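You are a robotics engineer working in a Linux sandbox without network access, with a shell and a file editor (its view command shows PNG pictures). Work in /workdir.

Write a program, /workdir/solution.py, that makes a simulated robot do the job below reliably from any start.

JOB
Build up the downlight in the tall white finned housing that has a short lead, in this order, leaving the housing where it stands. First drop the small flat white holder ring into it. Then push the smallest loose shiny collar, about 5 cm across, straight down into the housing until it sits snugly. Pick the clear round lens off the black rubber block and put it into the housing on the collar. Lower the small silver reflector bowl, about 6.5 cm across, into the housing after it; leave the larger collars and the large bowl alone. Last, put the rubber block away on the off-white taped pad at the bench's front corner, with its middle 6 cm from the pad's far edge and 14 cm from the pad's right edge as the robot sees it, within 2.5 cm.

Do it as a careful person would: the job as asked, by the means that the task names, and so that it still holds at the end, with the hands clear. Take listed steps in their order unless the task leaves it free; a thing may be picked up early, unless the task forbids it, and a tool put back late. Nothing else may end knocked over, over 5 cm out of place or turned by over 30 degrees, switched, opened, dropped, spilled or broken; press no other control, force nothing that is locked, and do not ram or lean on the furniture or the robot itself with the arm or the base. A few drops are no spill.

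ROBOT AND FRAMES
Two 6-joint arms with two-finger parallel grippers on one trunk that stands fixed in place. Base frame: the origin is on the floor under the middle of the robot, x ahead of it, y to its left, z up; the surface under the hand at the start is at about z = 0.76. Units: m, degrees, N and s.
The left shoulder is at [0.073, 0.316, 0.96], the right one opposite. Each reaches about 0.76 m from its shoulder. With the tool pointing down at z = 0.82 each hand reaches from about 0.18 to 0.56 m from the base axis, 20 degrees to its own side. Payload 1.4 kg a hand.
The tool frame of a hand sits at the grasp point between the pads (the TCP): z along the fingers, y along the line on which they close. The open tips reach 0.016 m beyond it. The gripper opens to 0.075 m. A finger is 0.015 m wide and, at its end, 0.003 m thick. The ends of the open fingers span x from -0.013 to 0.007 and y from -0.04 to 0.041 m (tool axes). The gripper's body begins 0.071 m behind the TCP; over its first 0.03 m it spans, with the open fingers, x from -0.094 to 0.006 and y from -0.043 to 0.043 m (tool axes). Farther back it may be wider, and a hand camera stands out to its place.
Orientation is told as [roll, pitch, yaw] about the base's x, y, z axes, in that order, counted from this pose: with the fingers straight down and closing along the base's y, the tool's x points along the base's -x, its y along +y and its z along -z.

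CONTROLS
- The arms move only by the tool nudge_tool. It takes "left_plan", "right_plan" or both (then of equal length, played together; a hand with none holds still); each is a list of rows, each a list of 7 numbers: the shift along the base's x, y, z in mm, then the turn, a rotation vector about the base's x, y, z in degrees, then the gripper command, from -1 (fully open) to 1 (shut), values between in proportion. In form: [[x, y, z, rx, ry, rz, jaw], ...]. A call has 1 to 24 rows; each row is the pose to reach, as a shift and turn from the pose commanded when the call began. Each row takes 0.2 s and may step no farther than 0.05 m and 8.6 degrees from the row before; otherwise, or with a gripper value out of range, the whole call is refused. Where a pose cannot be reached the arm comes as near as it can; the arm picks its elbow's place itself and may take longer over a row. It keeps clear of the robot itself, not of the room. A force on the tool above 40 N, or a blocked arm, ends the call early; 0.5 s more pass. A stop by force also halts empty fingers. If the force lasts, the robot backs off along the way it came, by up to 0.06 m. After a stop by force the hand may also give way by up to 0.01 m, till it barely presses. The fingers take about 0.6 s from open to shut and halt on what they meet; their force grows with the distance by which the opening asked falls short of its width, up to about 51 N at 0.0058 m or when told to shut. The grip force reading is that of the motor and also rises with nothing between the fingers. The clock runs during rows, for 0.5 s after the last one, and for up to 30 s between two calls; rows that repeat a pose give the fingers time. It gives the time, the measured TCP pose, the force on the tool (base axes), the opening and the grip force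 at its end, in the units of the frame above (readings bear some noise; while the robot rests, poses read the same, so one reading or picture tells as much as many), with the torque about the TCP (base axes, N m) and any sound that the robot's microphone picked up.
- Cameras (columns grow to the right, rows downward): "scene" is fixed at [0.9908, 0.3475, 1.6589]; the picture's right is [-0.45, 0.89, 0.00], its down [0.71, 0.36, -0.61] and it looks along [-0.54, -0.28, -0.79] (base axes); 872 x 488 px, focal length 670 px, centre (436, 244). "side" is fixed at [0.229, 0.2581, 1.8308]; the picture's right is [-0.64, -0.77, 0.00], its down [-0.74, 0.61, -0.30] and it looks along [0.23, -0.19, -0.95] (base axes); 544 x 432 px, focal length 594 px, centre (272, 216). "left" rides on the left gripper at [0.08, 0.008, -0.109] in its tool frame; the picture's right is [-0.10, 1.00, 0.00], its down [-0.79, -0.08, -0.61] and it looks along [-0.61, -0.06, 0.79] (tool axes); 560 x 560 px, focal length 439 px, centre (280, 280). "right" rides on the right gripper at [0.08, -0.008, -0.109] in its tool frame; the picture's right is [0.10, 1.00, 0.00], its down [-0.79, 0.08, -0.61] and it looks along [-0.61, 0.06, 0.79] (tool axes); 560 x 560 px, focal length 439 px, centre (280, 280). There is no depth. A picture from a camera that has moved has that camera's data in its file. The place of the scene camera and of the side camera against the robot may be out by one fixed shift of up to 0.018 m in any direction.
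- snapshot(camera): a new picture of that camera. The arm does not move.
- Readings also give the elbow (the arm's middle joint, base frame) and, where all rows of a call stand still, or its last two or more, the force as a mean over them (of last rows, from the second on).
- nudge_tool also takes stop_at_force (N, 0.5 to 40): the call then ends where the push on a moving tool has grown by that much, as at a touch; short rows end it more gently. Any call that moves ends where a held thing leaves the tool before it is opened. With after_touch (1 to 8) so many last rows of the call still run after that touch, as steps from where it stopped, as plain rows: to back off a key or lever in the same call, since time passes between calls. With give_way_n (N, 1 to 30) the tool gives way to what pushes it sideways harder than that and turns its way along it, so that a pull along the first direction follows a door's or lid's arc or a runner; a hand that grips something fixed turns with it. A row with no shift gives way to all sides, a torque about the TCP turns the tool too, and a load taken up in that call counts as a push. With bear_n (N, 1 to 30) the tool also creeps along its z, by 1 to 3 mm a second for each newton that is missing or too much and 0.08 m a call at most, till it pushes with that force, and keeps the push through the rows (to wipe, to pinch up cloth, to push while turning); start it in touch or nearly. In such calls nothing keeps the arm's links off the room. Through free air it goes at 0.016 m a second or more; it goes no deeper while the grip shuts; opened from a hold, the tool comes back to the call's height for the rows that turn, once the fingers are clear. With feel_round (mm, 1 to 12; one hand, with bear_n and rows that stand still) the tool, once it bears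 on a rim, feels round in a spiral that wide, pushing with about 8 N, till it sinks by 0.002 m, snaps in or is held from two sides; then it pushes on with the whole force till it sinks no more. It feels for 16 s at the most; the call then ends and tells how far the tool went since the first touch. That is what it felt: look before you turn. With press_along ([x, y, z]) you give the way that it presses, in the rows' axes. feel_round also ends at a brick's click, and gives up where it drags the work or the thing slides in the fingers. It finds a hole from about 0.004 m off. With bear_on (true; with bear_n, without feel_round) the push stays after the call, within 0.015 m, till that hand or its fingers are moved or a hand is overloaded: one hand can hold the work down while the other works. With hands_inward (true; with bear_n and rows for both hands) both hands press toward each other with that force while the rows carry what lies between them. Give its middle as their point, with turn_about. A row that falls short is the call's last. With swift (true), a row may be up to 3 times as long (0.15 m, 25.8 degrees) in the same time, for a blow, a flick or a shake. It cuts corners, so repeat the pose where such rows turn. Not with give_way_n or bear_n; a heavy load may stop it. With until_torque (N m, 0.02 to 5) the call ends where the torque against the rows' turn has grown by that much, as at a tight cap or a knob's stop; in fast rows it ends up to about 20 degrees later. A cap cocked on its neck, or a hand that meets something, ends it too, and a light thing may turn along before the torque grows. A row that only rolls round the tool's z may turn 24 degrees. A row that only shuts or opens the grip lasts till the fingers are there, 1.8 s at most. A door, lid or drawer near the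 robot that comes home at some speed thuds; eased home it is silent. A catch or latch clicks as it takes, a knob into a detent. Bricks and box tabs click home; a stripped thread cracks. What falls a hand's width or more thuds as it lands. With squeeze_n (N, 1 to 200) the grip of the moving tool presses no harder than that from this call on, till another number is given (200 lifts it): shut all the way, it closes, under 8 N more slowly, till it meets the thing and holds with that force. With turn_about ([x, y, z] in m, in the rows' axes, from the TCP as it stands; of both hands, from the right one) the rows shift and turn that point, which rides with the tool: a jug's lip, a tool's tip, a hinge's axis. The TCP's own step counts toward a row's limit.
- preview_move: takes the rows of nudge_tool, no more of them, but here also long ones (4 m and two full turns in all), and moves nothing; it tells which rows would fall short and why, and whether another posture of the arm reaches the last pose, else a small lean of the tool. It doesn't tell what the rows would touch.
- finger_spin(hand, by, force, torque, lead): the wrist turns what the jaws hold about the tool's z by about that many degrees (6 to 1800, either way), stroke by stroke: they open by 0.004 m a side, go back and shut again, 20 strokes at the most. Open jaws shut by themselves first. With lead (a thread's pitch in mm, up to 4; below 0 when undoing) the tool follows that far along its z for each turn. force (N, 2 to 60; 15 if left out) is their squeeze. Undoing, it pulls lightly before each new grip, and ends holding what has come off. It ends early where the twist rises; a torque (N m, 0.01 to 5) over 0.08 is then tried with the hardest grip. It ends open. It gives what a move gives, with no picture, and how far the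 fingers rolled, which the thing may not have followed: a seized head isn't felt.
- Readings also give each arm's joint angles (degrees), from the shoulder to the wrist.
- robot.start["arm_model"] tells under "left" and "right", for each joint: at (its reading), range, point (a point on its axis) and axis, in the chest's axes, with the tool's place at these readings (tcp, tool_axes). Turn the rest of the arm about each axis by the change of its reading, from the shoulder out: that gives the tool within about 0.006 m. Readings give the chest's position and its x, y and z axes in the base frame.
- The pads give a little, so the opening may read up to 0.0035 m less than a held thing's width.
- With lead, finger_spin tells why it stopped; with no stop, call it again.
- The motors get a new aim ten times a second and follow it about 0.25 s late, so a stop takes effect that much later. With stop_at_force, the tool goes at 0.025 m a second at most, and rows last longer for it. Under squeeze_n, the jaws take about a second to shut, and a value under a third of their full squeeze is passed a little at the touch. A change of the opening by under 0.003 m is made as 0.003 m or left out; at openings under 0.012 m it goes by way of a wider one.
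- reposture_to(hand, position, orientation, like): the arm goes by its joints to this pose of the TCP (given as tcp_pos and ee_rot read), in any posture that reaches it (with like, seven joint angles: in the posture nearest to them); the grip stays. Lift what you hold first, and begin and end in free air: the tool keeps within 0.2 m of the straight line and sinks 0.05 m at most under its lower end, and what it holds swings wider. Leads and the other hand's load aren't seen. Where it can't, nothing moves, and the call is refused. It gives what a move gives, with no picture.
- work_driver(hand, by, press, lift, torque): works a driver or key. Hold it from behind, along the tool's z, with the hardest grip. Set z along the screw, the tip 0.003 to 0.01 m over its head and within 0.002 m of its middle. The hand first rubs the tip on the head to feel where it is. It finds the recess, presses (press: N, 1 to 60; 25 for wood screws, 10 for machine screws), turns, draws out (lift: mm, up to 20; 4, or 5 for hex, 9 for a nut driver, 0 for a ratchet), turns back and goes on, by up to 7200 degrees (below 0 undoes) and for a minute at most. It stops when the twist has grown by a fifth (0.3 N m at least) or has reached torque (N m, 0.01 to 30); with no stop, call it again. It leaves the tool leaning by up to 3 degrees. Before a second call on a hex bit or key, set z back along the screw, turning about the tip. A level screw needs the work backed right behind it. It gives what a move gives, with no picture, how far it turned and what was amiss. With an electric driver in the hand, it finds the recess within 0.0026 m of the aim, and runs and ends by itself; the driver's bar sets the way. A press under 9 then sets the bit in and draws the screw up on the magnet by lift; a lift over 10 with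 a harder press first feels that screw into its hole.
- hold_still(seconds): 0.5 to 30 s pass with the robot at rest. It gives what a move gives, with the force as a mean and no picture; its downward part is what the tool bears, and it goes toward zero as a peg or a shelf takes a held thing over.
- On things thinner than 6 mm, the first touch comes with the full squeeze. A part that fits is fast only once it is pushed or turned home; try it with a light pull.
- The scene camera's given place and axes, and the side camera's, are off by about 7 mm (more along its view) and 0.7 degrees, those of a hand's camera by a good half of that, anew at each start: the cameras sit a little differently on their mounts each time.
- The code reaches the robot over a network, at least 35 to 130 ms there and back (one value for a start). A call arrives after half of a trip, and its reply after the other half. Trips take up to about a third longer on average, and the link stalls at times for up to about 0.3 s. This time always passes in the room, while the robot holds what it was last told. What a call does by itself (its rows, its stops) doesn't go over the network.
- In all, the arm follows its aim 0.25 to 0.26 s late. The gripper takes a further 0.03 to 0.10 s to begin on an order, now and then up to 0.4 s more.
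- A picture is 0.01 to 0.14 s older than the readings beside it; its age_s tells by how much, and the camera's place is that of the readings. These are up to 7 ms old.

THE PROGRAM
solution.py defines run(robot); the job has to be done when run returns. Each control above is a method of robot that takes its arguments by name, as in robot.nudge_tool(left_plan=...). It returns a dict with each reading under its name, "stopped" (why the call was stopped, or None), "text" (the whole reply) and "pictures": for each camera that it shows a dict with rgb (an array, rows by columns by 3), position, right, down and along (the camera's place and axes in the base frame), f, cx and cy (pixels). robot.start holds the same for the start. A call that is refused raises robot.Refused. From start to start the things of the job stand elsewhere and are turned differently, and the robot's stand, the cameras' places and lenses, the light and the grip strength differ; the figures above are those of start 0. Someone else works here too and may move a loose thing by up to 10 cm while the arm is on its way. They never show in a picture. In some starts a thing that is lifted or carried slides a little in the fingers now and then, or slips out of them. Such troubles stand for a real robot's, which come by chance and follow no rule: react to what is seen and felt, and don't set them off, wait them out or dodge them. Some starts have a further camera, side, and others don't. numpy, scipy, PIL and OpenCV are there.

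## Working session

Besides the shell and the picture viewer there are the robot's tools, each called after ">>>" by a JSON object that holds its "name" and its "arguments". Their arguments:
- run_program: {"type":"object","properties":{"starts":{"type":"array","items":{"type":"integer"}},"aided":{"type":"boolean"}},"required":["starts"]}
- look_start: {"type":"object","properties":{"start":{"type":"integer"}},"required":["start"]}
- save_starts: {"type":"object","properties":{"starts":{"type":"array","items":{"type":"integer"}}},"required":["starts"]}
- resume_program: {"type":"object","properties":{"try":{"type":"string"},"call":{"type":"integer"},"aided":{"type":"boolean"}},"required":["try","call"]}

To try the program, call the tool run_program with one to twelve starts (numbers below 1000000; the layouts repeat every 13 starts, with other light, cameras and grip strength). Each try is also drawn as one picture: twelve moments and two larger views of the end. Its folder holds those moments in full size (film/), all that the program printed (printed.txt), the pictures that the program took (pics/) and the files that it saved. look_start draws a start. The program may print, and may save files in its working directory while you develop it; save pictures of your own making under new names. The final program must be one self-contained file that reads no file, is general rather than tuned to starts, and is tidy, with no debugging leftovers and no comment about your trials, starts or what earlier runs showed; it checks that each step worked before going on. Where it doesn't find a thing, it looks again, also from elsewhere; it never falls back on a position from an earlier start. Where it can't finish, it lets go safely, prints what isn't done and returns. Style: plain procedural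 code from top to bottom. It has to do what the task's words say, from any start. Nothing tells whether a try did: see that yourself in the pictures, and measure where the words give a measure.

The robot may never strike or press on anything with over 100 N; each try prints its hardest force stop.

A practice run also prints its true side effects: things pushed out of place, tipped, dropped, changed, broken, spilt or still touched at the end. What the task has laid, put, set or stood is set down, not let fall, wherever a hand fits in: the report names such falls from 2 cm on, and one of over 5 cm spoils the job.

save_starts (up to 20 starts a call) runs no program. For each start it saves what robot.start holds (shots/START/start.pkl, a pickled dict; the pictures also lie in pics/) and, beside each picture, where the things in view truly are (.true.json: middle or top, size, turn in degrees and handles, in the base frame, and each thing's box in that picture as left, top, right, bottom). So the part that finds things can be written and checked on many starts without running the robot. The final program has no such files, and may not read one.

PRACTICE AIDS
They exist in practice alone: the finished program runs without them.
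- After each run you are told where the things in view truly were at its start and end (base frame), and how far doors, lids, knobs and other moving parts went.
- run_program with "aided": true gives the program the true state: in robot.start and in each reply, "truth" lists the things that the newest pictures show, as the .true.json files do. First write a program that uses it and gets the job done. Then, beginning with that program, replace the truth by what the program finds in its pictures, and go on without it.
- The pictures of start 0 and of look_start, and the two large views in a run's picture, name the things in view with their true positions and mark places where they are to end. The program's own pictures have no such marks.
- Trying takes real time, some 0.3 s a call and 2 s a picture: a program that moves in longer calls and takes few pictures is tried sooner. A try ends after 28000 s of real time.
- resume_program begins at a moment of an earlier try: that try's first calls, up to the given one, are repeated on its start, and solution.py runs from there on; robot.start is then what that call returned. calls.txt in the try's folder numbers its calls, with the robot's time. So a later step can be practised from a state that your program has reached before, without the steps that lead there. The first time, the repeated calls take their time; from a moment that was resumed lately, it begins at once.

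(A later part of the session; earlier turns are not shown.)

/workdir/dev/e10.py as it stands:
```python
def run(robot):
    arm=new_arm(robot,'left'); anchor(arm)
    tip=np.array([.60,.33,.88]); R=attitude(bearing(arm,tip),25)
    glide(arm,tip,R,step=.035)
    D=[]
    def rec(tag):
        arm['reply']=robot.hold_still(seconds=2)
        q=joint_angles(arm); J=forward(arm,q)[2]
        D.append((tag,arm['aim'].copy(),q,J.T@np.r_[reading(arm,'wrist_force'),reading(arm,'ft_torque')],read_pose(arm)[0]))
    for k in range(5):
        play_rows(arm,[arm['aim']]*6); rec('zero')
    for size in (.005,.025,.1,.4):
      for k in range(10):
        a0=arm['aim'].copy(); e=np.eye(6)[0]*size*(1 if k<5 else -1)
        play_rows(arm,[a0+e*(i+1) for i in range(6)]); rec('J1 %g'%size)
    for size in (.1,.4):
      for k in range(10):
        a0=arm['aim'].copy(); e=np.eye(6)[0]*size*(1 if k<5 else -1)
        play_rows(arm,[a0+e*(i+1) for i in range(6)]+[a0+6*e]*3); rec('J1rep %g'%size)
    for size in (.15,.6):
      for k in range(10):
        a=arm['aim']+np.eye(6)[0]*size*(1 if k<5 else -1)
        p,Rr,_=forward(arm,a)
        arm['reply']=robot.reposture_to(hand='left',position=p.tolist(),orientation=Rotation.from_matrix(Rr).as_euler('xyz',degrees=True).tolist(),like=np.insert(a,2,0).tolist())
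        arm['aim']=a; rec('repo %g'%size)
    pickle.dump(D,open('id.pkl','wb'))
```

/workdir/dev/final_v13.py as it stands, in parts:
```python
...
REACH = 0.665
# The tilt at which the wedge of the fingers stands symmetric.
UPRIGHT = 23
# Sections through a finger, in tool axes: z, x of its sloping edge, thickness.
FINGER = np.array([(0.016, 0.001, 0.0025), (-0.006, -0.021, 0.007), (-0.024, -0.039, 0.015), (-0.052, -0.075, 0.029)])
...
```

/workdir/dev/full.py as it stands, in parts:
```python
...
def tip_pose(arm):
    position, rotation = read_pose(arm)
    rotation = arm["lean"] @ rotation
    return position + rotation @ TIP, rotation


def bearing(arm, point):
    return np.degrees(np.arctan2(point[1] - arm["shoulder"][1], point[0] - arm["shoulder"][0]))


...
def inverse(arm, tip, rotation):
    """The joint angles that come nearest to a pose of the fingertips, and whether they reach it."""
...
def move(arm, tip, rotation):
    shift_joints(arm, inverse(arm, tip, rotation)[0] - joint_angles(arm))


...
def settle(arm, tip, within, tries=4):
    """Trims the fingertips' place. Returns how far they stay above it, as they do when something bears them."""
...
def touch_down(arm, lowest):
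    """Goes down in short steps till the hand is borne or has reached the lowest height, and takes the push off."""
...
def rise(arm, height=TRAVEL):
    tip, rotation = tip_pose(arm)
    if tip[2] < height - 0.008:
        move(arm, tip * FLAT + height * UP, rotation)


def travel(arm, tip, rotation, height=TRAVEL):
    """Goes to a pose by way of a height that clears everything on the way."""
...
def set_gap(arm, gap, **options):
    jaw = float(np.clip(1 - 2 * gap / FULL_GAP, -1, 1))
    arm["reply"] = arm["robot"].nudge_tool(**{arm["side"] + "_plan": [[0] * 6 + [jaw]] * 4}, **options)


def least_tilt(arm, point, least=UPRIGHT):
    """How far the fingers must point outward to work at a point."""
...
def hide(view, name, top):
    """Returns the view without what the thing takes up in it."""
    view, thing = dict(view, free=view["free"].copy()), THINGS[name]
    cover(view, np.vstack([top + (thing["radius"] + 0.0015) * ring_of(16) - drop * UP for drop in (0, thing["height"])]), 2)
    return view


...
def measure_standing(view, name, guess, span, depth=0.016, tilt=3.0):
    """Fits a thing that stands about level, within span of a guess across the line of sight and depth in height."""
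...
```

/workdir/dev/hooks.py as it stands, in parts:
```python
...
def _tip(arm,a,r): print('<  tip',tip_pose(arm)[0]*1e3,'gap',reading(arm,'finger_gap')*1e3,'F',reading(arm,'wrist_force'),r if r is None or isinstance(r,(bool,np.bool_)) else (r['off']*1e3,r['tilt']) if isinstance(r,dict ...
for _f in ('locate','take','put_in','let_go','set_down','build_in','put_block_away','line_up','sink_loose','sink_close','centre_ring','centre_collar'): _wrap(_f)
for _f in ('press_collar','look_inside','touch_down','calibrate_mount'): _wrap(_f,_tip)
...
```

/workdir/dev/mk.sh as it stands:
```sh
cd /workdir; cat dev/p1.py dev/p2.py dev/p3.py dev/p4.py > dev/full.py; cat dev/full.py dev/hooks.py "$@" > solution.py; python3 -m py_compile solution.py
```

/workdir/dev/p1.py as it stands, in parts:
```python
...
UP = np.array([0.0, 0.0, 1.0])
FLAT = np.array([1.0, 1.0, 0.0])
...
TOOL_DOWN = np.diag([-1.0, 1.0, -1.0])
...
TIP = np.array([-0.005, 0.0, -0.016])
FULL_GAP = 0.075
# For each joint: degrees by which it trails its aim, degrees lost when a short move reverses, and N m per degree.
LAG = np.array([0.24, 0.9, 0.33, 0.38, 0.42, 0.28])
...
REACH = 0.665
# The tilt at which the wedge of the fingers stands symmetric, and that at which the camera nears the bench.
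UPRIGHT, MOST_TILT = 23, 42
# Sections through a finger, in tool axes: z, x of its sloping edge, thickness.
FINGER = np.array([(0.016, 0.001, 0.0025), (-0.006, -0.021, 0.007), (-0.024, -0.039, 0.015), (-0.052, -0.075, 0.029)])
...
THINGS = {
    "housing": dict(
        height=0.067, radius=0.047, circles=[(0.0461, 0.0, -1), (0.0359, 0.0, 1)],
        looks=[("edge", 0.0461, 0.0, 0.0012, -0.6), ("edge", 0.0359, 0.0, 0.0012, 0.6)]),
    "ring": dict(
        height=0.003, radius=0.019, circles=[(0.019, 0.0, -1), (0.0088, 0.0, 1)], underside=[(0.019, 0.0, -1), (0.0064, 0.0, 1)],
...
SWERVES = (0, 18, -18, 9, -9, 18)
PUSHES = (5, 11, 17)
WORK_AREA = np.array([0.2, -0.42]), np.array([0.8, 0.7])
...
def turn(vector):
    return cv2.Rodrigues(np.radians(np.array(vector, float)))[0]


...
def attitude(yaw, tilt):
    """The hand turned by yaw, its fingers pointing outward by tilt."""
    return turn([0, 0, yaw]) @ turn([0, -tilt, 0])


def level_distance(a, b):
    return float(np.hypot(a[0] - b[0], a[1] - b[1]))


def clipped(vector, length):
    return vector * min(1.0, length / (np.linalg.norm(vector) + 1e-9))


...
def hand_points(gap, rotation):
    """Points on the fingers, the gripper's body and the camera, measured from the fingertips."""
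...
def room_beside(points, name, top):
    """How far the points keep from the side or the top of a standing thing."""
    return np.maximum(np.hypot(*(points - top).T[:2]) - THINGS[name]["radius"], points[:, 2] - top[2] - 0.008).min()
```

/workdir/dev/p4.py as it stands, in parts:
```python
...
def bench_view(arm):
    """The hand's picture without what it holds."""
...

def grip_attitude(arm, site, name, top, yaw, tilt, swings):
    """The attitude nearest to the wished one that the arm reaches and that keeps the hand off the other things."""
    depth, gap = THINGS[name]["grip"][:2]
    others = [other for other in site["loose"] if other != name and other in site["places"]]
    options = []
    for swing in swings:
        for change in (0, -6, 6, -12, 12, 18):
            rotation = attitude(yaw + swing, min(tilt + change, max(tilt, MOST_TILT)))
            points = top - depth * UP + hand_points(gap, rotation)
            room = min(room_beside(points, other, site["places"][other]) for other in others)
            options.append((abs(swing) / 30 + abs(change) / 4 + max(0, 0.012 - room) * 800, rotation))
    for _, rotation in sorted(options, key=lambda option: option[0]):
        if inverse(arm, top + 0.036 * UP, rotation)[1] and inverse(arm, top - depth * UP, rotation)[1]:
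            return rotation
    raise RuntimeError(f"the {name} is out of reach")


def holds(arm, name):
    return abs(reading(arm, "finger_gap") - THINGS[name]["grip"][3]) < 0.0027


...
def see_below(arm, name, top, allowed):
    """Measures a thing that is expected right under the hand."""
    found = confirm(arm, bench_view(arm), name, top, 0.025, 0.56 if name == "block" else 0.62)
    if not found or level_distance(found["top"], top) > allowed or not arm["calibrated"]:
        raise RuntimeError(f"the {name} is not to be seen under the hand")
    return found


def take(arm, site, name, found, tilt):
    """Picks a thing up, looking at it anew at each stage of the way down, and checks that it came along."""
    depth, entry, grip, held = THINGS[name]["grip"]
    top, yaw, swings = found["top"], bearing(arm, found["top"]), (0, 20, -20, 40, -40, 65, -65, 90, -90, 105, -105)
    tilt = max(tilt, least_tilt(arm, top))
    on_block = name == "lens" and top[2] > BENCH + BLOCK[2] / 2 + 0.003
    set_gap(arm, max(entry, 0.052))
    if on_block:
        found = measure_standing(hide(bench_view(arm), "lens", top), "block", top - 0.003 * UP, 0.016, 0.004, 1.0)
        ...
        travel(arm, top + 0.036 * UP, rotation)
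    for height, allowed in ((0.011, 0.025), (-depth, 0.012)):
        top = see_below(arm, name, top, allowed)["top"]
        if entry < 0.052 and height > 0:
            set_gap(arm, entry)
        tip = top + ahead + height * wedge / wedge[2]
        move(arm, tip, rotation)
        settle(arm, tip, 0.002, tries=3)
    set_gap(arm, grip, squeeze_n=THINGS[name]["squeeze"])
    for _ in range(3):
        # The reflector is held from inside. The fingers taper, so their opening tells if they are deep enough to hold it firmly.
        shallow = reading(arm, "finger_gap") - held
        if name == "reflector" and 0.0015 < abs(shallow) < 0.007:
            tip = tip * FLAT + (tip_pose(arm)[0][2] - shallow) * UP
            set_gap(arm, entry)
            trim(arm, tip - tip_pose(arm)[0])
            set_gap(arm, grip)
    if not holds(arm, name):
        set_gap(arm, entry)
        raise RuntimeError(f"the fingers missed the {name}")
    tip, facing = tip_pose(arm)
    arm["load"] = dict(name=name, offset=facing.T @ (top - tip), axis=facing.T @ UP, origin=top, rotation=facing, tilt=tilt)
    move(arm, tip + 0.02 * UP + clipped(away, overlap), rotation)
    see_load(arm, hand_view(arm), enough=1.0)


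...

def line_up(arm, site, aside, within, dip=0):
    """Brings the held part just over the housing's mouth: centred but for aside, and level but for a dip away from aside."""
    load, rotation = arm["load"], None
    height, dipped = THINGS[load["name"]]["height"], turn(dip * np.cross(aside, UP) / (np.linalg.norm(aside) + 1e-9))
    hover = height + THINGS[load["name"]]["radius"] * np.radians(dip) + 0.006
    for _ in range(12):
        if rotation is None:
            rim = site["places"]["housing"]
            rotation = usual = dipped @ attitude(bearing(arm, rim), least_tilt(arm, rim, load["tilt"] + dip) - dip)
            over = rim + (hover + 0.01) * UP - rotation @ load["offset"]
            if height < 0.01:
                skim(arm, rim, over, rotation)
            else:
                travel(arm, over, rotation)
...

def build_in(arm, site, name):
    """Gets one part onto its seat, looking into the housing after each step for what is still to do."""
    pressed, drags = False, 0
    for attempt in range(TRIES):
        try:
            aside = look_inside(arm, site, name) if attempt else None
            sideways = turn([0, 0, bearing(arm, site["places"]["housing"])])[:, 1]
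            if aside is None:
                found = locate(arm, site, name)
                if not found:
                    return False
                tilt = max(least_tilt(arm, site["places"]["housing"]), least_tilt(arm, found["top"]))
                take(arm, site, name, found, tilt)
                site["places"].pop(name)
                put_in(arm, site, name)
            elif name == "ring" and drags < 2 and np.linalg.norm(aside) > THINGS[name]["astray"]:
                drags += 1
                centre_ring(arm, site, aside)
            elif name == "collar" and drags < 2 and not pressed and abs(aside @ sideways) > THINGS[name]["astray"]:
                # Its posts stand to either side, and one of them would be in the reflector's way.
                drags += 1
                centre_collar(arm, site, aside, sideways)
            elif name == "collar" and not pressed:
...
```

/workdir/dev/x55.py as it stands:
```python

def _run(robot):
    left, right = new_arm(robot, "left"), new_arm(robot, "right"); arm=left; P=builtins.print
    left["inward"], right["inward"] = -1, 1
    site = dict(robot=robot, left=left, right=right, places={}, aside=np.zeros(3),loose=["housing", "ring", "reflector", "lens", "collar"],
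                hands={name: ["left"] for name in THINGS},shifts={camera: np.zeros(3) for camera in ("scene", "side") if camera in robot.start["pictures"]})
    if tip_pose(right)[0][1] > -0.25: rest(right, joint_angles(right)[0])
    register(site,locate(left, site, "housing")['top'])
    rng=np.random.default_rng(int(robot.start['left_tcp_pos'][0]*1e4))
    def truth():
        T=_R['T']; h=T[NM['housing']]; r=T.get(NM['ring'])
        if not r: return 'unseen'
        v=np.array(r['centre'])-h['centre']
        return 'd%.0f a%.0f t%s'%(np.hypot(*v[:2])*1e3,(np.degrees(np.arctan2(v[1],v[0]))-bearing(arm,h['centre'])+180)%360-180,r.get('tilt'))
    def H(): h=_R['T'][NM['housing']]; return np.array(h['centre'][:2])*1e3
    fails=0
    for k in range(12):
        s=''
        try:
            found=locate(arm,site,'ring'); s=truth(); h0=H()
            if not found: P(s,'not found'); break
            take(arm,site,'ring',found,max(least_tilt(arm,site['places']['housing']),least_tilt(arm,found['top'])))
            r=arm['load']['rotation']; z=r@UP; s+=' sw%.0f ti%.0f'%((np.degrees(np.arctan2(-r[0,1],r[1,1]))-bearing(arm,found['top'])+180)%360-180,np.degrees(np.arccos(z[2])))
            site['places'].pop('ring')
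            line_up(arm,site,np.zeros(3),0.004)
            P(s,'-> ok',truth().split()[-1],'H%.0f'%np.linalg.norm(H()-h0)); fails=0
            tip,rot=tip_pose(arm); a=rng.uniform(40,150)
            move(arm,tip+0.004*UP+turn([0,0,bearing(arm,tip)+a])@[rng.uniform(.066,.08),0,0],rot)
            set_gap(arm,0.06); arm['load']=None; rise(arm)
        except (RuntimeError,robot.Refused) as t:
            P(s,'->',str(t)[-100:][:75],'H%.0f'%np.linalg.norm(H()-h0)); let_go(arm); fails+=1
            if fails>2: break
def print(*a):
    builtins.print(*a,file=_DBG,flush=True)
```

View /tmp/m.png

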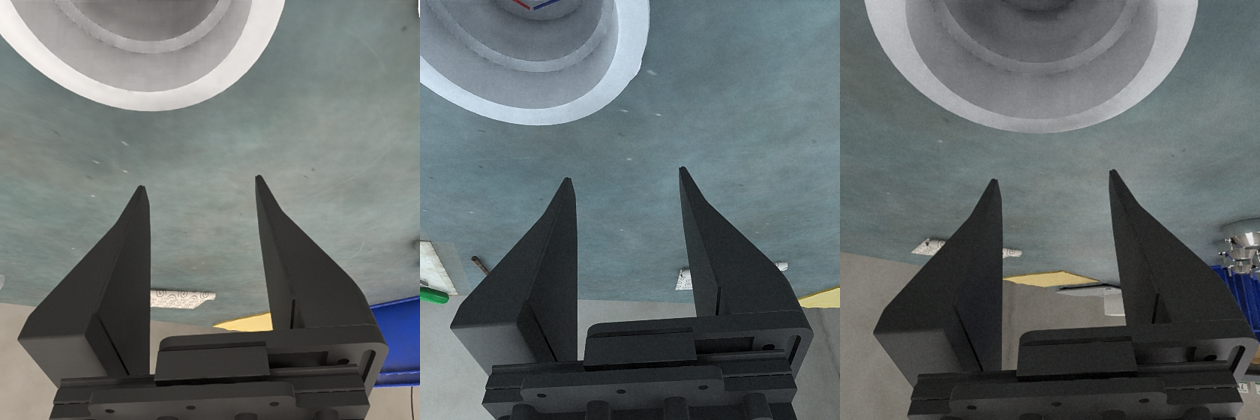

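```bash
cd /workdir; cat > /tmp/ed.py <<'EOF'
def sub(path, a, b):
    s=open(path).read(); assert s.count(a)==1,(path,a,s.count(a)); open(path,'w').write(s.replace(a,b))
sub('dev/p1.py','''# The tilt at which the wedge of the fingers stands symmetric, and that at which the camera nears the bench.
UPRIGHT, MOST_TILT = 23, 42
''','''# The tilt at which the wedge of the fingers stands symmetric.
UPRIGHT = 23
''')
sub('dev/p1.py','''FULL_GAP = 0.075
''','''TIP_TO_CAMERA = np.array([-0.075, 0.0, 0.125])
FULL_GAP = 0.075
''')
sub('dev/p1.py','''PUSHES = ''','''SWINGS = (0, 20, -20, 40, -40, 65, -65, 90, -90)
PUSHES = ''')
sub('dev/p1.py','''def level_distance(a, b):''','''def slant(rotation):
    """The way up the middle of the fingers' wedge, for each metre of height."""
    wedge = rotation @ attitude(0, -UPRIGHT) @ UP
    return wedge / wedge[2]


def level_distance(a, b):''')
s=open('dev/p4.py').read()
a=s.index('def grip_attitude('); b=s.index('def holds(')
s=s[:a]+'''def grip_attitude(arm, site, name, top, yaw, tilt, swings, gap, lean=(0, 0, 0)):
    """The attitude nearest to the wished one that the arm reaches and that keeps the hand and its sight off other things."""
    tip, options = top - THINGS[name]["grip"][0] * UP, []
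    others = [other for other in site["loose"] if other != name and other in site["places"]]
    for swing in swings:
        for change in (0, -6, 6, -12, 12, 18):
            rotation = turn(lean) @ attitude(yaw + swing, tilt + change)
            camera = rotation @ TIP_TO_CAMERA
            points = np.vstack([tip + hand_points(gap, rotation), np.linspace(top, top + camera + 0.011 * UP, 20)])
            room = min([room_beside(points, other, site["places"][other]) for other in others] + [camera[2] - 0.03])
            options.append((abs(swing) / 30 + abs(change) / 4 + max(0, 0.012 - room) * 800, rotation))
    for _, rotation in sorted(options, key=lambda option: option[0]):
        if inverse(arm, top + 0.036 * UP, rotation)[1] and inverse(arm, tip, rotation)[1]:
            return rotation
    raise RuntimeError(f"the {name} is out of reach")


'''+s[b:]
a=s.index('def take('); b=s.index('    set_gap(arm, grip, squeeze_n=')
s=s[:a]+'''def hover_over(arm, site, name, top, rotation):
    """Brings the fingertips over a thing and measures it. Beside the housing, the hand also looks before it passes the rim."""
    if level_distance(top, site["places"]["housing"]) > 0.1:
        travel(arm, top + 0.036 * UP, rotation)
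    else:
        travel(arm, top + 0.08 * slant(rotation), rotation)
        top = see_below(arm, name, top, 0.025)["top"]
        move(arm, top + 0.036 * slant(rotation), rotation)
    return see_below(arm, name, top, 0.025)


def lies_flat(site, top):
    """Whether a thing's top is about as low as the bench."""
    return top[2] < site["places"]["housing"][2] - THINGS["housing"]["height"] + 0.015


def draw_clear(arm, site, name, top):
    """Drags a flat part away from the housing with the shut fingertips, which lean in under the rim."""
    distance = level_distance(top, site["places"]["housing"])
    away, yaw = (top - site["places"]["housing"]) * FLAT / distance, bearing(arm, top)
    rotation = grip_attitude(arm, site, name, top, yaw, least_tilt(arm, top), SWINGS, 0.0, 20 * np.cross(UP, away))
    set_gap(arm, 0.0)
    top = hover_over(arm, site, name, top, rotation)["top"]
    move(arm, top + 0.011 * slant(rotation), rotation)
    top = see_below(arm, name, top, 0.012)["top"]
    settle(arm, top + 0.004 * UP, 0.0015)
    touch_down(arm, top[2] - 0.012)
    # What lies beyond the housing is also drawn nearer, to stay within reach.
    outward = turn([0, 0, yaw])[:, 0]
    way = away - 0.8 * max(away @ outward, 0) * outward
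    move(arm, tip_pose(arm)[0] + clipped(way * (0.115 - distance) / (way @ away), 0.065) - 0.003 * UP, rotation)
    rise(arm)
    set_gap(arm, FULL_GAP)


def take(arm, site, name, found, tilt):
    """Picks a thing up, looking at it anew at each stage of the way down, and checks that it came along."""
    depth, entry, grip, held = THINGS[name]["grip"]
    top, yaw, swings = found["top"], bearing(arm, found["top"]), SWINGS
    tilt = max(tilt, least_tilt(arm, top))
    on_block = name == "lens" and not lies_flat(site, top)
    set_gap(arm, max(entry, 0.052))
    if on_block:
        found = measure_standing(hide(bench_view(arm), "lens", top), "block", top - 0.003 * UP, 0.016, 0.004, 1.0)
    if name == "collar":
        found = hover_over(arm, site, name, top, grip_attitude(arm, site, name, top, yaw, tilt, swings, entry))
        top = found["top"]
        if found["yaw"] is None:
            raise RuntimeError("the collar's posts are not to be seen")
    if on_block or name in ("collar", "block"):
        yaw, swings = yaw + (found["yaw"] - yaw + 90) % 180 - 90, (0,) if name == "collar" else (0, 12, -12)
    rotation = grip_attitude(arm, site, name, top, yaw, tilt, swings, entry)
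    ahead = THINGS[name].get("ahead", 0.0) * np.cross(rotation[:, 1], UP)
    top = hover_over(arm, site, name, top, rotation)["top"]
    if entry < 0.052:
        set_gap(arm, entry)
    for height in (0.011, -depth):
        if height < 0:
            top = see_below(arm, name, top, 0.012)["top"]
        tip = top + ahead + height * slant(rotation)
        move(arm, tip, rotation)
        settle(arm, tip, 0.002, tries=3)
'''+s[b:]
open('dev/p4.py','w').write(s)
sub('dev/p4.py','''    move(arm, tip + 0.02 * UP + clipped(away, overlap), rotation)
''','''    # It comes out from under the housing's rim as it rises.
    away = (top - site["places"]["housing"]) * FLAT
    overlap = max(0.0, THINGS["housing"]["radius"] + THINGS[name]["radius"] + 0.012 - np.linalg.norm(away))
    move(arm, tip + 0.02 * UP + clipped(away, overlap), rotation)
''')
sub('dev/p4.py','''def build_in(arm, site, name):''','''def fetch(arm, site, name):
    """Finds a part and picks it up, after drawing it clear if it lies right beside the housing. Returns whether it was found."""
    found = locate(arm, site, name)
    for _ in range(2):
        if found and lies_flat(site, found["top"]) and level_distance(found["top"], site["places"]["housing"]) < 0.092:
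            draw_clear(arm, site, name, found["top"])
            found = locate(arm, site, name)
    if found:
        take(arm, site, name, found, least_tilt(arm, site["places"]["housing"]))
        site["places"].pop(name)
    return bool(found)


def build_in(arm, site, name):''')
sub('dev/p4.py','''                found = locate(arm, site, name)
                if not found:
                    return False
                tilt = max(least_tilt(arm, site["places"]["housing"]), least_tilt(arm, found["top"]))
                take(arm, site, name, found, tilt)
                site["places"].pop(name)
                put_in''','''                if not fetch(arm, site, name):
                    return False
                put_in''')
sub('dev/hooks.py',"'centre_ring','centre_collar')","'centre_ring','centre_collar','draw_clear')")
s=open('dev/x55.py').read()
a=s.index("            found=locate(arm,site,'ring')"); b=s.index("            line_up(")
s=s[:a]+'''            S.clear(); h0=H()
            if not fetch(arm,site,'ring'): P(*S,'not found'); break
'''+s[b:]
s=s.replace("P(s,","P(*S,").replace("    fails=0\n","""    fails=0; S=[]
    global locate,draw_clear
    l0,d0=locate,draw_clear
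    def locate(*a):
        r=l0(*a); S.append(truth()); return r
    def draw_clear(*a):
        S.append('DRAW'); d0(*a)
""",1).replace('    global locate,draw_clear\n','').replace('def _run(robot):\n','def _run(robot):\n    global locate,draw_clear\n').replace('uniform(40,150)','uniform(45,140)').replace('range(12)','range(10)')
open('dev/x55.py','w').write(s)
EOF
python3 /tmp/ed.py; sh dev/mk.sh dev/x55.py; python3 - <<'EOF'
exec(open('/workdir/dev/full.py').read())
print(np.array([0.08,0,-0.109])@TOOL_DOWN-TIP, [(t,round((attitude(0,t)@TIP_TO_CAMERA)[2],3)) for t in (23,35,41,42,44,48)])
EOF
```

```text
[-0.075  0.     0.125] [(23, np.float64(0.086)), (35, np.float64(0.059)), (41, np.float64(0.045)), (42, np.float64(0.043)), (44, np.float64(0.038)), (48, np.float64(0.028))]
```

>>> {"name": "run_program", "arguments": {"starts": [282,283,285,286,287,288], "aided": true}}

```text
start 282: the program ran to its end; ended at 390 s after 406 calls; force stops 0; side effects: none; picture: runs/110_start282/film.png
truly, at the start (base frame, m): holder ring middle [0.62, 0.364, 0.762], turned 21.0 degrees; downlight housing middle [0.62, 0.203, 0.794], turned -34.0 degrees; reflector collar middle [0.41, 0.09, 0.774], turned -90.0 degrees; first housing mouth top [0.62, 0.203, 0.775], turned -26.0 degrees; lens middle [0.39, 0.19, 0.785], turned -90.0 degrees; reflector middle [0.43, 0.29, 0.776], turned -90.0 degrees; rubber block middle [0.39, 0.19, 0.772], turned -90.0 degrees; taped work pad top [0.384, -0.132, 0.762], turned -90.0 degrees; right driver bit middle [0.375, -0.255, 0.917], turned to -0.0 degrees (shut 0.0, open 360.0); right torque collar middle [0.375, -0.255, 0.971], turned to 60.0 degrees (shut 0.0, open 200.0); tape roll middle [0.499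, -0.318, 0.786], turned -90.0 degrees; LED test bulb middle [0.417, -0.451, 0.69], turned 0.0 degrees; right start lever middle [0.388, -0.276, 1.057], turned to -0.0 degrees (shut 0.0, open 4.0); rail light plug middle [0.554, -0.461, 0.701], turned 180.0 degrees; electric screwdriver middle [0.376, -0.255, 1.085], turned -60.0 degrees; tissue paper middle [0.314, -0.165, 0.762], its own corners [[0.274, -0.146, 0.762], [0.295, -0.205, 0.762], [0.353, -0.183, 0.762], [0.332, -0.125, 0.762]], 100% lying open
truly, at the end (base frame, m): holder ring middle [0.631, 0.204, 0.778], turned 64.0 degrees; downlight housing middle [0.622, 0.205, 0.794], turned -31.0 degrees; reflector collar middle [0.41, 0.09, 0.774], turned -90.0 degrees; first housing mouth top [0.622, 0.205, 0.775], turned -23.0 degrees; lens middle [0.39, 0.19, 0.785], turned -90.0 degrees; reflector middle [0.43, 0.29, 0.776], turned -90.0 degrees; rubber block middle [0.39, 0.19, 0.772], turned -90.0 degrees; taped work pad top [0.384, -0.132, 0.762], turned -90.0 degrees; right driver bit middle [0.375, -0.255, 0.917], turned to -0.0 degrees (shut 0.0, open 360.0); right torque collar middle [0.375, -0.255, 0.971], turned to 60.0 degrees (shut 0.0, open 200.0); tape roll middle [0.499, -0.318, 0.786], turned -90.0 degrees; LED test bulb middle [0.417, -0.451, 0.69], turned 0.0 degrees; right start lever middle [0.388, -0.276, 1.057], turned to -0.0 degrees (shut 0.0, open 4.0); lead connector middle [0.561, 0.143, 0.763], turned -62.0 degrees; screw middle [0.598, -0.016, 0.766], turned -80.0 degrees; screw middle [0.608, -0.017, 0.766], turned -58.0 degrees
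truly, parts that move: right driver bit turns from 0 (shut) to 360 (open) degrees: -0 at the start, -0 to -0 on the way, -0 at the end; right torque collar turns from 0 (shut) to 200 (open) degrees: 60 at the start, 60 to 60 on the way, 60 at the end; right start lever turns from 0 (shut) to 4 (open) degrees: -0 at the start, -0 to -0 on the way, -0 at the end; first housing left screw turns from 1800 (shut) to 0 (open) degrees: -0 at the start, -0 to -0 on the way, -0 at the end; test lamp switch turns from -11 (shut) to 11 (open) degrees: -11 at the start, -11 to -11 on the way, -11 at the end
d161 a100 t0 -> ok t2 H0
d72 a131 t0 DRAW d105 a132 t0 -> ok t1 H0
d72 a79 t0 DRAW d96 a83 t0 -> ok t1 H0
d83 a75 t0 DRAW d92 a76 t0 DRAW d104 a77 t0 -> ok t1 H0
d71 a55 t0 DRAW d92 a58 t0 -> ok t7 H0
d80 a134 t0 DRAW d105 a136 t0 -> ok t1 H0
d75 a87 t0 DRAW d93 a90 t0 -> ok t1 H0
d75 a87 t0 DRAW d93 a90 t0 -> stopped (left hand): the held thing left the tool; the commanded pose is no H3
d9 a3 t0 not found

start 283: the program ran to its end; ended at 184 s after 195 calls; force stops 0; side effects: none; picture: runs/110_start283/film.png
truly, at the start (base frame, m): holder ring middle [0.58, 0.275, 0.762], turned 167.0 degrees; downlight housing middle [0.516, 0.05, 0.794], turned 4.0 degrees; reflector collar middle [0.41, -0.01, 0.774], turned -90.0 degrees; first housing mouth top [0.516, 0.05, 0.775], turned 12.0 degrees; lens middle [0.39, 0.09, 0.785], turned -90.0 degrees; reflector middle [0.43, 0.19, 0.776], turned -90.0 degrees; rubber block middle [0.39, 0.09, 0.772], turned -90.0 degrees; taped work pad top [0.384, -0.232, 0.762], turned -90.0 degrees; right torque collar middle [0.375, -0.355, 0.971], turned to 60.0 degrees (shut 0.0, open 200.0); electric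 screwdriver middle [0.376, -0.355, 1.085], turned -60.0 degrees; tissue paper middle [0.36, 0.306, 0.762], its own corners [[0.351, 0.303, 0.764], [0.356, 0.297, 0.76], [0.369, 0.308, 0.76], [0.363, 0.315, 0.76]], 100% lying open; tissue paper middle [0.314, -0.265, 0.762], its own corners [[0.274, -0.246, 0.762], [0.295, -0.305, 0.762], [0.353, -0.283, 0.762], [0.332, -0.225, 0.762]], 100% lying open; right driver bit middle [0.374, -0.355, 0.917], turned to -0.0 degrees (shut 0.0, open 360.0); large reflector collar middle [0.418, 0.652, 0.78], turned -22.0 degrees; lead connector middle [0.502, -0.036, 0.763], turned -27.0 degrees; downlight lead middle [0.516, 0.0, 0.764]
truly, at the end (base frame, m): holder ring middle [0.514, 0.182, 0.762], turned 125.0 degrees; downlight housing middle [0.514, 0.049, 0.794], turned 4.0 degrees; reflector collar middle [0.41, -0.01, 0.774], turned -90.0 degrees; first housing mouth top [0.514, 0.049, 0.775], turned 12.0 degrees; lens middle [0.39, 0.09, 0.785], turned -90.0 degrees; reflector middle [0.43, 0.19, 0.776], turned -90.0 degrees; rubber block middle [0.39, 0.09, 0.772], turned -90.0 degrees; taped work pad top [0.384, -0.232, 0.762], turned -90.0 degrees; downlight lead middle [0.515, -0.001, 0.764]; tissue paper middle [0.36, 0.306, 0.762], its own corners [[0.351, 0.303, 0.764], [0.356, 0.297, 0.76], [0.369, 0.308, 0.76], [0.363, 0.315, 0.76]], 100% lying open; lead connector middle [0.5, -0.037, 0.763], turned -27.0 degrees; electric screwdriver middle [0.376, -0.355, 1.085], turned -60.0 degrees; right torque collar middle [0.375, -0.355, 0.971], turned to 60.0 degrees (shut 0.0, open 200.0); right driver bit middle [0.374, -0.355, 0.917], turned to -0.0 degrees (shut 0.0, open 360.0); screw bag middle [0.672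, -0.111, 0.784]; tissue paper middle [0.314, -0.265, 0.762], its own corners [[0.274, -0.246, 0.762], [0.295, -0.305, 0.762], [0.353, -0.283, 0.762], [0.332, -0.225, 0.762]], 100% lying open
truly, parts that move: right torque collar turns from 0 (shut) to 200 (open) degrees: 60 at the start, 60 to 60 on the way, 60 at the end; right driver bit turns from 0 (shut) to 360 (open) degrees: -0 at the start, -0 to -0 on the way, -0 at the end
d234 a103 t0 -> ok t2 H0
d63 a135 t0 DRAW d103 a134 t0 -> ok t11 H0
d80 a79 t0 DRAW d108 a84 t0 -> ok t1 H0
d78 a113 t0 DRAW -> the ring is not to be seen under the hand H0
d136 a120 t0 -> stopped (left hand): the held thing left the tool; the commanded pose is no H0
d134 a119 t0 -> stopped (left hand): the held thing left the tool; the commanded pose is no H0

start 285: the program ran to its end; ended at 116 s after 132 calls; force stops 0; side effects: none; picture: runs/110_start285/film.png
truly, at the start (base frame, m): holder ring middle [0.437, 0.376, 0.762], turned 149.0 degrees; downlight housing middle [0.575, 0.148, 0.794], turned 71.0 degrees; reflector collar middle [0.41, 0.09, 0.774], turned -90.0 degrees; first housing mouth top [0.575, 0.148, 0.775], turned 79.0 degrees; lens middle [0.39, 0.19, 0.785], turned -90.0 degrees; reflector middle [0.43, 0.29, 0.776], turned -90.0 degrees; rubber block middle [0.39, 0.19, 0.772], turned -90.0 degrees; taped work pad top [0.384, -0.132, 0.762], turned -90.0 degrees; right driver bit middle [0.375, -0.255, 0.917], turned to -0.0 degrees (shut 0.0, open 360.0); right torque collar middle [0.375, -0.255, 0.971], turned to 60.0 degrees (shut 0.0, open 200.0); tape roll middle [0.499, -0.318, 0.786], turned -90.0 degrees; LED test bulb middle [0.417, -0.451, 0.69], turned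 0.0 degrees; right start lever middle [0.388, -0.276, 1.057], turned to -0.0 degrees (shut 0.0, open 4.0); rail light plug middle [0.554, -0.461, 0.701], turned 180.0 degrees; electric screwdriver middle [0.376, -0.255, 1.085], turned -60.0 degrees; tissue paper middle [0.314, -0.165, 0.762], its own corners [[0.274, -0.146, 0.762], [0.295, -0.205, 0.762], [0.353, -0.183, 0.762], [0.332, -0.125, 0.762]], 100% lying open
truly, at the end (base frame, m): holder ring middle [0.579, 0.147, 0.778], turned -167.0 degrees; downlight housing middle [0.575, 0.148, 0.794], turned 71.0 degrees; reflector collar middle [0.41, 0.09, 0.774], turned -90.0 degrees; first housing mouth top [0.575, 0.148, 0.775], turned 79.0 degrees; lens middle [0.39, 0.19, 0.785], turned -90.0 degrees; reflector middle [0.43, 0.29, 0.776], turned -90.0 degrees; rubber block middle [0.39, 0.19, 0.772], turned -90.0 degrees; taped work pad top [0.384, -0.132, 0.762], turned -90.0 degrees; right driver bit middle [0.375, -0.255, 0.917], turned to -0.0 degrees (shut 0.0, open 360.0); right torque collar middle [0.375, -0.255, 0.971], turned to 60.0 degrees (shut 0.0, open 200.0); tape roll middle [0.499, -0.318, 0.786], turned -90.0 degrees; LED test bulb middle [0.417, -0.451, 0.69], turned 0.0 degrees; right start lever middle [0.388, -0.276, 1.057], turned to -0.0 degrees (shut 0.0, open 4.0); downlight lead middle [0.621, 0.129, 0.764]; screw middle [0.608, -0.017, 0.766], turned -58.0 degrees; lead connector middle [0.649, 0.102, 0.763], turned 41.0 degrees
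truly, parts that move: right driver bit turns from 0 (shut) to 360 (open) degrees: -0 at the start, -0 to -0 on the way, -0 at the end; right torque collar turns from 0 (shut) to 200 (open) degrees: 60 at the start, 60 to 60 on the way, 60 at the end; right start lever turns from 0 (shut) to 4 (open) degrees: -0 at the start, -0 to -0 on the way, -0 at the end
d267 a138 t0 -> ok t5 H0
d79 a113 t0 DRAW d105 a114 t0 -> stopped (left hand): the held thing left the tool; the commanded pose is no H0
d4 a2 t0 not found

start 286: the program ran to its end; ended at 403 s after 401 calls; force stops 0; side effects: none; picture: runs/110_start286/film.png
truly, at the start (base frame, m): holder ring middle [0.568, 0.358, 0.762], turned 149.0 degrees; downlight housing middle [0.655, 0.204, 0.794], turned -23.0 degrees; reflector collar middle [0.46, 0.14, 0.774], turned -90.0 degrees; first housing mouth top [0.655, 0.204, 0.775], turned -15.0 degrees; lens middle [0.44, 0.24, 0.785], turned -90.0 degrees; reflector middle [0.48, 0.34, 0.776], turned -90.0 degrees; rubber block middle [0.44, 0.24, 0.772], turned -90.0 degrees; taped work pad top [0.434, -0.082, 0.762], turned -90.0 degrees; right driver bit middle [0.425, -0.205, 0.917], turned to -0.0 degrees (shut 0.0, open 360.0); right torque collar middle [0.425, -0.205, 0.971], turned to 60.0 degrees (shut 0.0, open 200.0); tape roll middle [0.549, -0.268, 0.786], turned -90.0 degrees; right start lever middle [0.438, -0.226, 1.057], turned to -0.0 degrees (shut 0.0, open 4.0); tissue paper middle [0.364, -0.115, 0.762], its own corners [[0.324, -0.096, 0.762], [0.345, -0.155, 0.762], [0.403, -0.133, 0.762], [0.382, -0.075, 0.762]], 100% lying open; LED test bulb middle [0.467, -0.401, 0.69], turned 0.0 degrees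; electric screwdriver middle [0.426, -0.205, 1.085], turned -60.0 degrees; right direction switch middle [0.404, -0.218, 1.143], slid to -0.0 (shut 0.0, open 0.01)
truly, at the end (base frame, m): holder ring middle [0.633, 0.295, 0.762], turned -162.0 degrees; downlight housing middle [0.657, 0.204, 0.794], turned -22.0 degrees; reflector collar middle [0.46, 0.14, 0.774], turned -90.0 degrees; first housing mouth top [0.657, 0.204, 0.775], turned -14.0 degrees; reflector middle [0.48, 0.34, 0.776], turned -90.0 degrees; rubber block middle [0.44, 0.24, 0.772], turned -90.0 degrees; taped work pad top [0.434, -0.082, 0.762], turned -90.0 degrees; right driver bit middle [0.425, -0.205, 0.917], turned to -0.0 degrees (shut 0.0, open 360.0); right torque collar middle [0.425, -0.205, 0.971], turned to 60.0 degrees (shut 0.0, open 200.0); first housing left screw middle [0.636, 0.213, 0.766], turned to -0.0 degrees (shut 1800.0, open 0.0); tape roll middle [0.549, -0.268, 0.786], turned -90.0 degrees; right start lever middle [0.438, -0.226, 1.057], turned to -0.0 degrees (shut 0.0, open 4.0); downlight lead middle [0.635, 0.16, 0.764]; lead connector middle [0.605, 0.135, 0.763], turned -54.0 degrees; tissue paper middle [0.364, -0.115, 0.762], its own corners [[0.324, -0.096, 0.762], [0.345, -0.155, 0.762], [0.403, -0.133, 0.762], [0.382, -0.075, 0.762]], 100% lying open; LED test bulb middle [0.467, -0.401, 0.69], turned 0.0 degrees
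truly, parts that move: right driver bit turns from 0 (shut) to 360 (open) degrees: -0 at the start, -0 to -0 on the way, -0 at the end; right torque collar turns from 0 (shut) to 200 (open) degrees: 60 at the start, 60 to 60 on the way, 60 at the end; right start lever turns from 0 (shut) to 4 (open) degrees: -0 at the start, -0 to -0 on the way, -0 at the end; right direction switch slides from 0 (shut) to 10 (open) mm: -0 at the start, -0 to -0 on the way, -0 at the end; first housing left screw turns from 1800 (shut) to 0 (open) degrees: -0 at the start, -0 to -0 on the way, -0 at the end
d177 a129 t0 -> the ring is not to be seen under the hand H0
d233 a122 t0 -> stopped (left hand): the held thing left the tool; the commanded pose is no H0
d155 a122 t0 -> ok t2 H0
d78 a133 t0 DRAW d101 a134 t0 -> ok t1 H0
d91 a100 t0 DRAW d100 a100 t0 -> stopped (left hand): the held thing left the tool; the commanded pose is no H0
d101 a99 t0 -> ok t7 H0
d74 a83 t0 DRAW d84 a84 t0 DRAW d102 a84 t0 -> stopped (left hand): the held thing left the tool; the commanded pose is no H0
d102 a84 t0 -> ok t7 H0
d72 a75 t0 DRAW d78 a74 t0 DRAW d88 a77 t0 -> ok t1 H0
d78 a115 t0 DRAW d100 a116 t0 -> the fingers missed the ring H0

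start 287: the program ran to its end; ended at 424 s after 398 calls; force stops 0; side effects: none; picture: runs/110_start287/film.png
truly, at the start (base frame, m): holder ring middle [0.569, 0.35, 0.762], turned 107.0 degrees; downlight housing middle [0.547, 0.088, 0.794], turned -76.0 degrees; reflector collar middle [0.36, 0.04, 0.774], turned -90.0 degrees; first housing mouth top [0.547, 0.088, 0.775], turned -68.0 degrees; lens middle [0.34, 0.14, 0.785], turned -90.0 degrees; reflector middle [0.38, 0.24, 0.776], turned -90.0 degrees; rubber block middle [0.34, 0.14, 0.772], turned -90.0 degrees; taped work pad top [0.334, -0.182, 0.762], turned -90.0 degrees; right driver bit middle [0.325, -0.305, 0.917], turned to -0.0 degrees (shut 0.0, open 360.0); tape roll middle [0.449, -0.368, 0.786], turned -90.0 degrees; right torque collar middle [0.325, -0.305, 0.971], turned to 60.0 degrees (shut 0.0, open 200.0); right start lever middle [0.338, -0.326, 1.057], turned to -0.0 degrees (shut 0.0, open 4.0); LED test bulb middle [0.367, -0.501, 0.69], turned 0.0 degrees; electric screwdriver middle [0.326, -0.305, 1.085], turned -60.0 degrees; rail light plug middle [0.504, -0.511, 0.701], turned 180.0 degrees; tissue paper middle [0.264, -0.215, 0.762], its own corners [[0.224, -0.196, 0.762], [0.245, -0.255, 0.762], [0.303, -0.233, 0.762], [0.282, -0.175, 0.762]], 100% lying open
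truly, at the end (base frame, m): holder ring middle [0.567, 0.165, 0.762], turned -160.0 degrees; downlight housing middle [0.547, 0.088, 0.794], turned -76.0 degrees; reflector collar middle [0.36, 0.04, 0.774], turned -90.0 degrees; first housing mouth top [0.547, 0.088, 0.775], turned -68.0 degrees; lens middle [0.34, 0.14, 0.785], turned -90.0 degrees; reflector middle [0.38, 0.24, 0.776], turned -90.0 degrees; rubber block middle [0.34, 0.14, 0.772], turned -90.0 degrees; taped work pad top [0.334, -0.182, 0.762], turned -90.0 degrees; right driver bit middle [0.325, -0.305, 0.917], turned to -0.0 degrees (shut 0.0, open 360.0); tape roll middle [0.449, -0.368, 0.786], turned -90.0 degrees; right torque collar middle [0.325, -0.305, 0.971], turned to 60.0 degrees (shut 0.0, open 200.0); downlight lead middle [0.498, 0.078, 0.764]; lead connector middle [0.46, 0.086, 0.763], turned -106.0 degrees; right start lever middle [0.338, -0.326, 1.057], turned to -0.0 degrees (shut 0.0, open 4.0); LED test bulb middle [0.367, -0.501, 0.69], turned 0.0 degrees; electric screwdriver middle [0.326, -0.305, 1.085], turned -60.0 degrees
truly, parts that move: right driver bit turns from 0 (shut) to 360 (open) degrees: -0 at the start, -0 to -0 on the way, -0 at the end; right torque collar turns from 0 (shut) to 200 (open) degrees: 60 at the start, 60 to 60 on the way, 60 at the end; right start lever turns from 0 (shut) to 4 (open) degrees: -0 at the start, -0 to -0 on the way, -0 at the end; first housing left screw turns from 1800 (shut) to 0 (open) degrees: -0 at the start, -0 to -0 on the way, -0 at the end
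d263 a109 t0 -> the ring is not to be seen under the hand H0
d219 a94 t0 -> ok t0 H0
d70 a66 t0 DRAW d74 a67 t0 DRAW d101 a73 t0 -> the fingers missed the ring H0
d94 a64 t0 -> ok t6 H0
d69 a103 t0 DRAW d108 a104 t0 -> ok t0 H0
d65 a48 t0 DRAW d111 a63 t0 -> ok t1 H0
d81 a61 t0 DRAW d101 a68 t0 -> the fingers missed the ring H0
d93 a62 t0 -> ok t6 H0
d72 a55 t0 DRAW d78 a58 t0 DRAW d107 a66 t0 -> the fingers missed the ring H0
d111 a59 t0 -> ok t0 H0

start 288: the program ran to its end; ended at 160 s after 189 calls; force stops 0; side effects: none; picture: runs/110_start288/film.png
truly, at the start (base frame, m): holder ring middle [0.56, 0.179, 0.762], turned 91.0 degrees; downlight housing middle [0.489, 0.065, 0.794], turned -85.0 degrees; reflector collar middle [0.36, 0.04, 0.774], turned -90.0 degrees; first housing mouth top [0.489, 0.065, 0.775], turned -77.0 degrees; lens middle [0.34, 0.14, 0.785], turned -90.0 degrees; reflector middle [0.38, 0.24, 0.776], turned -90.0 degrees; rubber block middle [0.34, 0.14, 0.772], turned -90.0 degrees; taped work pad top [0.334, -0.182, 0.762], turned -90.0 degrees; right torque collar middle [0.325, -0.305, 0.971], turned to 60.0 degrees (shut 0.0, open 200.0); electric screwdriver middle [0.326, -0.305, 1.085], turned -60.0 degrees; right driver bit middle [0.324, -0.305, 0.917], turned to -0.0 degrees (shut 0.0, open 360.0); right start lever middle [0.338, -0.326, 1.057], turned to -0.0 degrees (shut 0.0, open 4.0); tissue paper middle [0.31, 0.356, 0.762], its own corners [[0.301, 0.353, 0.764], [0.306, 0.347, 0.76], [0.319, 0.358, 0.76], [0.313, 0.365, 0.76]], 100% lying open; tissue paper middle [0.264, -0.215, 0.762], its own corners [[0.224, -0.196, 0.762], [0.245, -0.255, 0.762], [0.303, -0.233, 0.762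], [0.282, -0.175, 0.762]], 100% lying open; lead connector middle [0.403, 0.077, 0.763], turned -115.0 degrees; downlight lead middle [0.439, 0.063, 0.764]
truly, at the end (base frame, m): holder ring middle [0.554, 0.086, 0.762], turned 174.0 degrees; downlight housing middle [0.489, 0.065, 0.794], turned -85.0 degrees; reflector collar middle [0.36, 0.04, 0.774], turned -90.0 degrees; first housing mouth top [0.489, 0.065, 0.775], turned -77.0 degrees; lens middle [0.34, 0.14, 0.785], turned -90.0 degrees; reflector middle [0.38, 0.24, 0.776], turned -90.0 degrees; rubber block middle [0.34, 0.14, 0.772], turned -90.0 degrees; taped work pad top [0.334, -0.182, 0.762], turned -90.0 degrees; large reflector collar middle [0.512, 0.583, 0.78], turned -28.0 degrees; electric screwdriver middle [0.326, -0.305, 1.085], turned -60.0 degrees; large reflector collar middle [0.538, 0.672, 0.78], turned -42.0 degrees; large reflector collar middle [0.368, 0.702, 0.78], turned -22.0 degrees; right start lever middle [0.338, -0.326, 1.057], turned to -0.0 degrees (shut 0.0, open 4.0); right torque collar middle [0.325, -0.305, 0.971], turned to 60.0 degrees (shut 0.0, open 200.0); large reflector bowl middle [0.432, 0.778, 0.782], turned -42.0 degrees; right driver bit middle [0.324, -0.305, 0.917], turned to -0.0 degrees (shut 0.0, open 360.0)
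truly, parts that move: right torque collar turns from 0 (shut) to 200 (open) degrees: 60 at the start, 60 to 60 on the way, 60 at the end; right driver bit turns from 0 (shut) to 360 (open) degrees: -0 at the start, -0 to -0 on the way, -0 at the end; right start lever turns from 0 (shut) to 4 (open) degrees: -0 at the start, -0 to -0 on the way, -0 at the end; first housing left screw turns from 1800 (shut) to 0 (open) degrees: -0 at the start, -0 to -0 on the way, -0 at the end
d134 a87 t0 -> ok t2 H0
d82 a97 t0 DRAW d104 a97 t0 -> ok t0 H0
d68 a47 t0 not found
```

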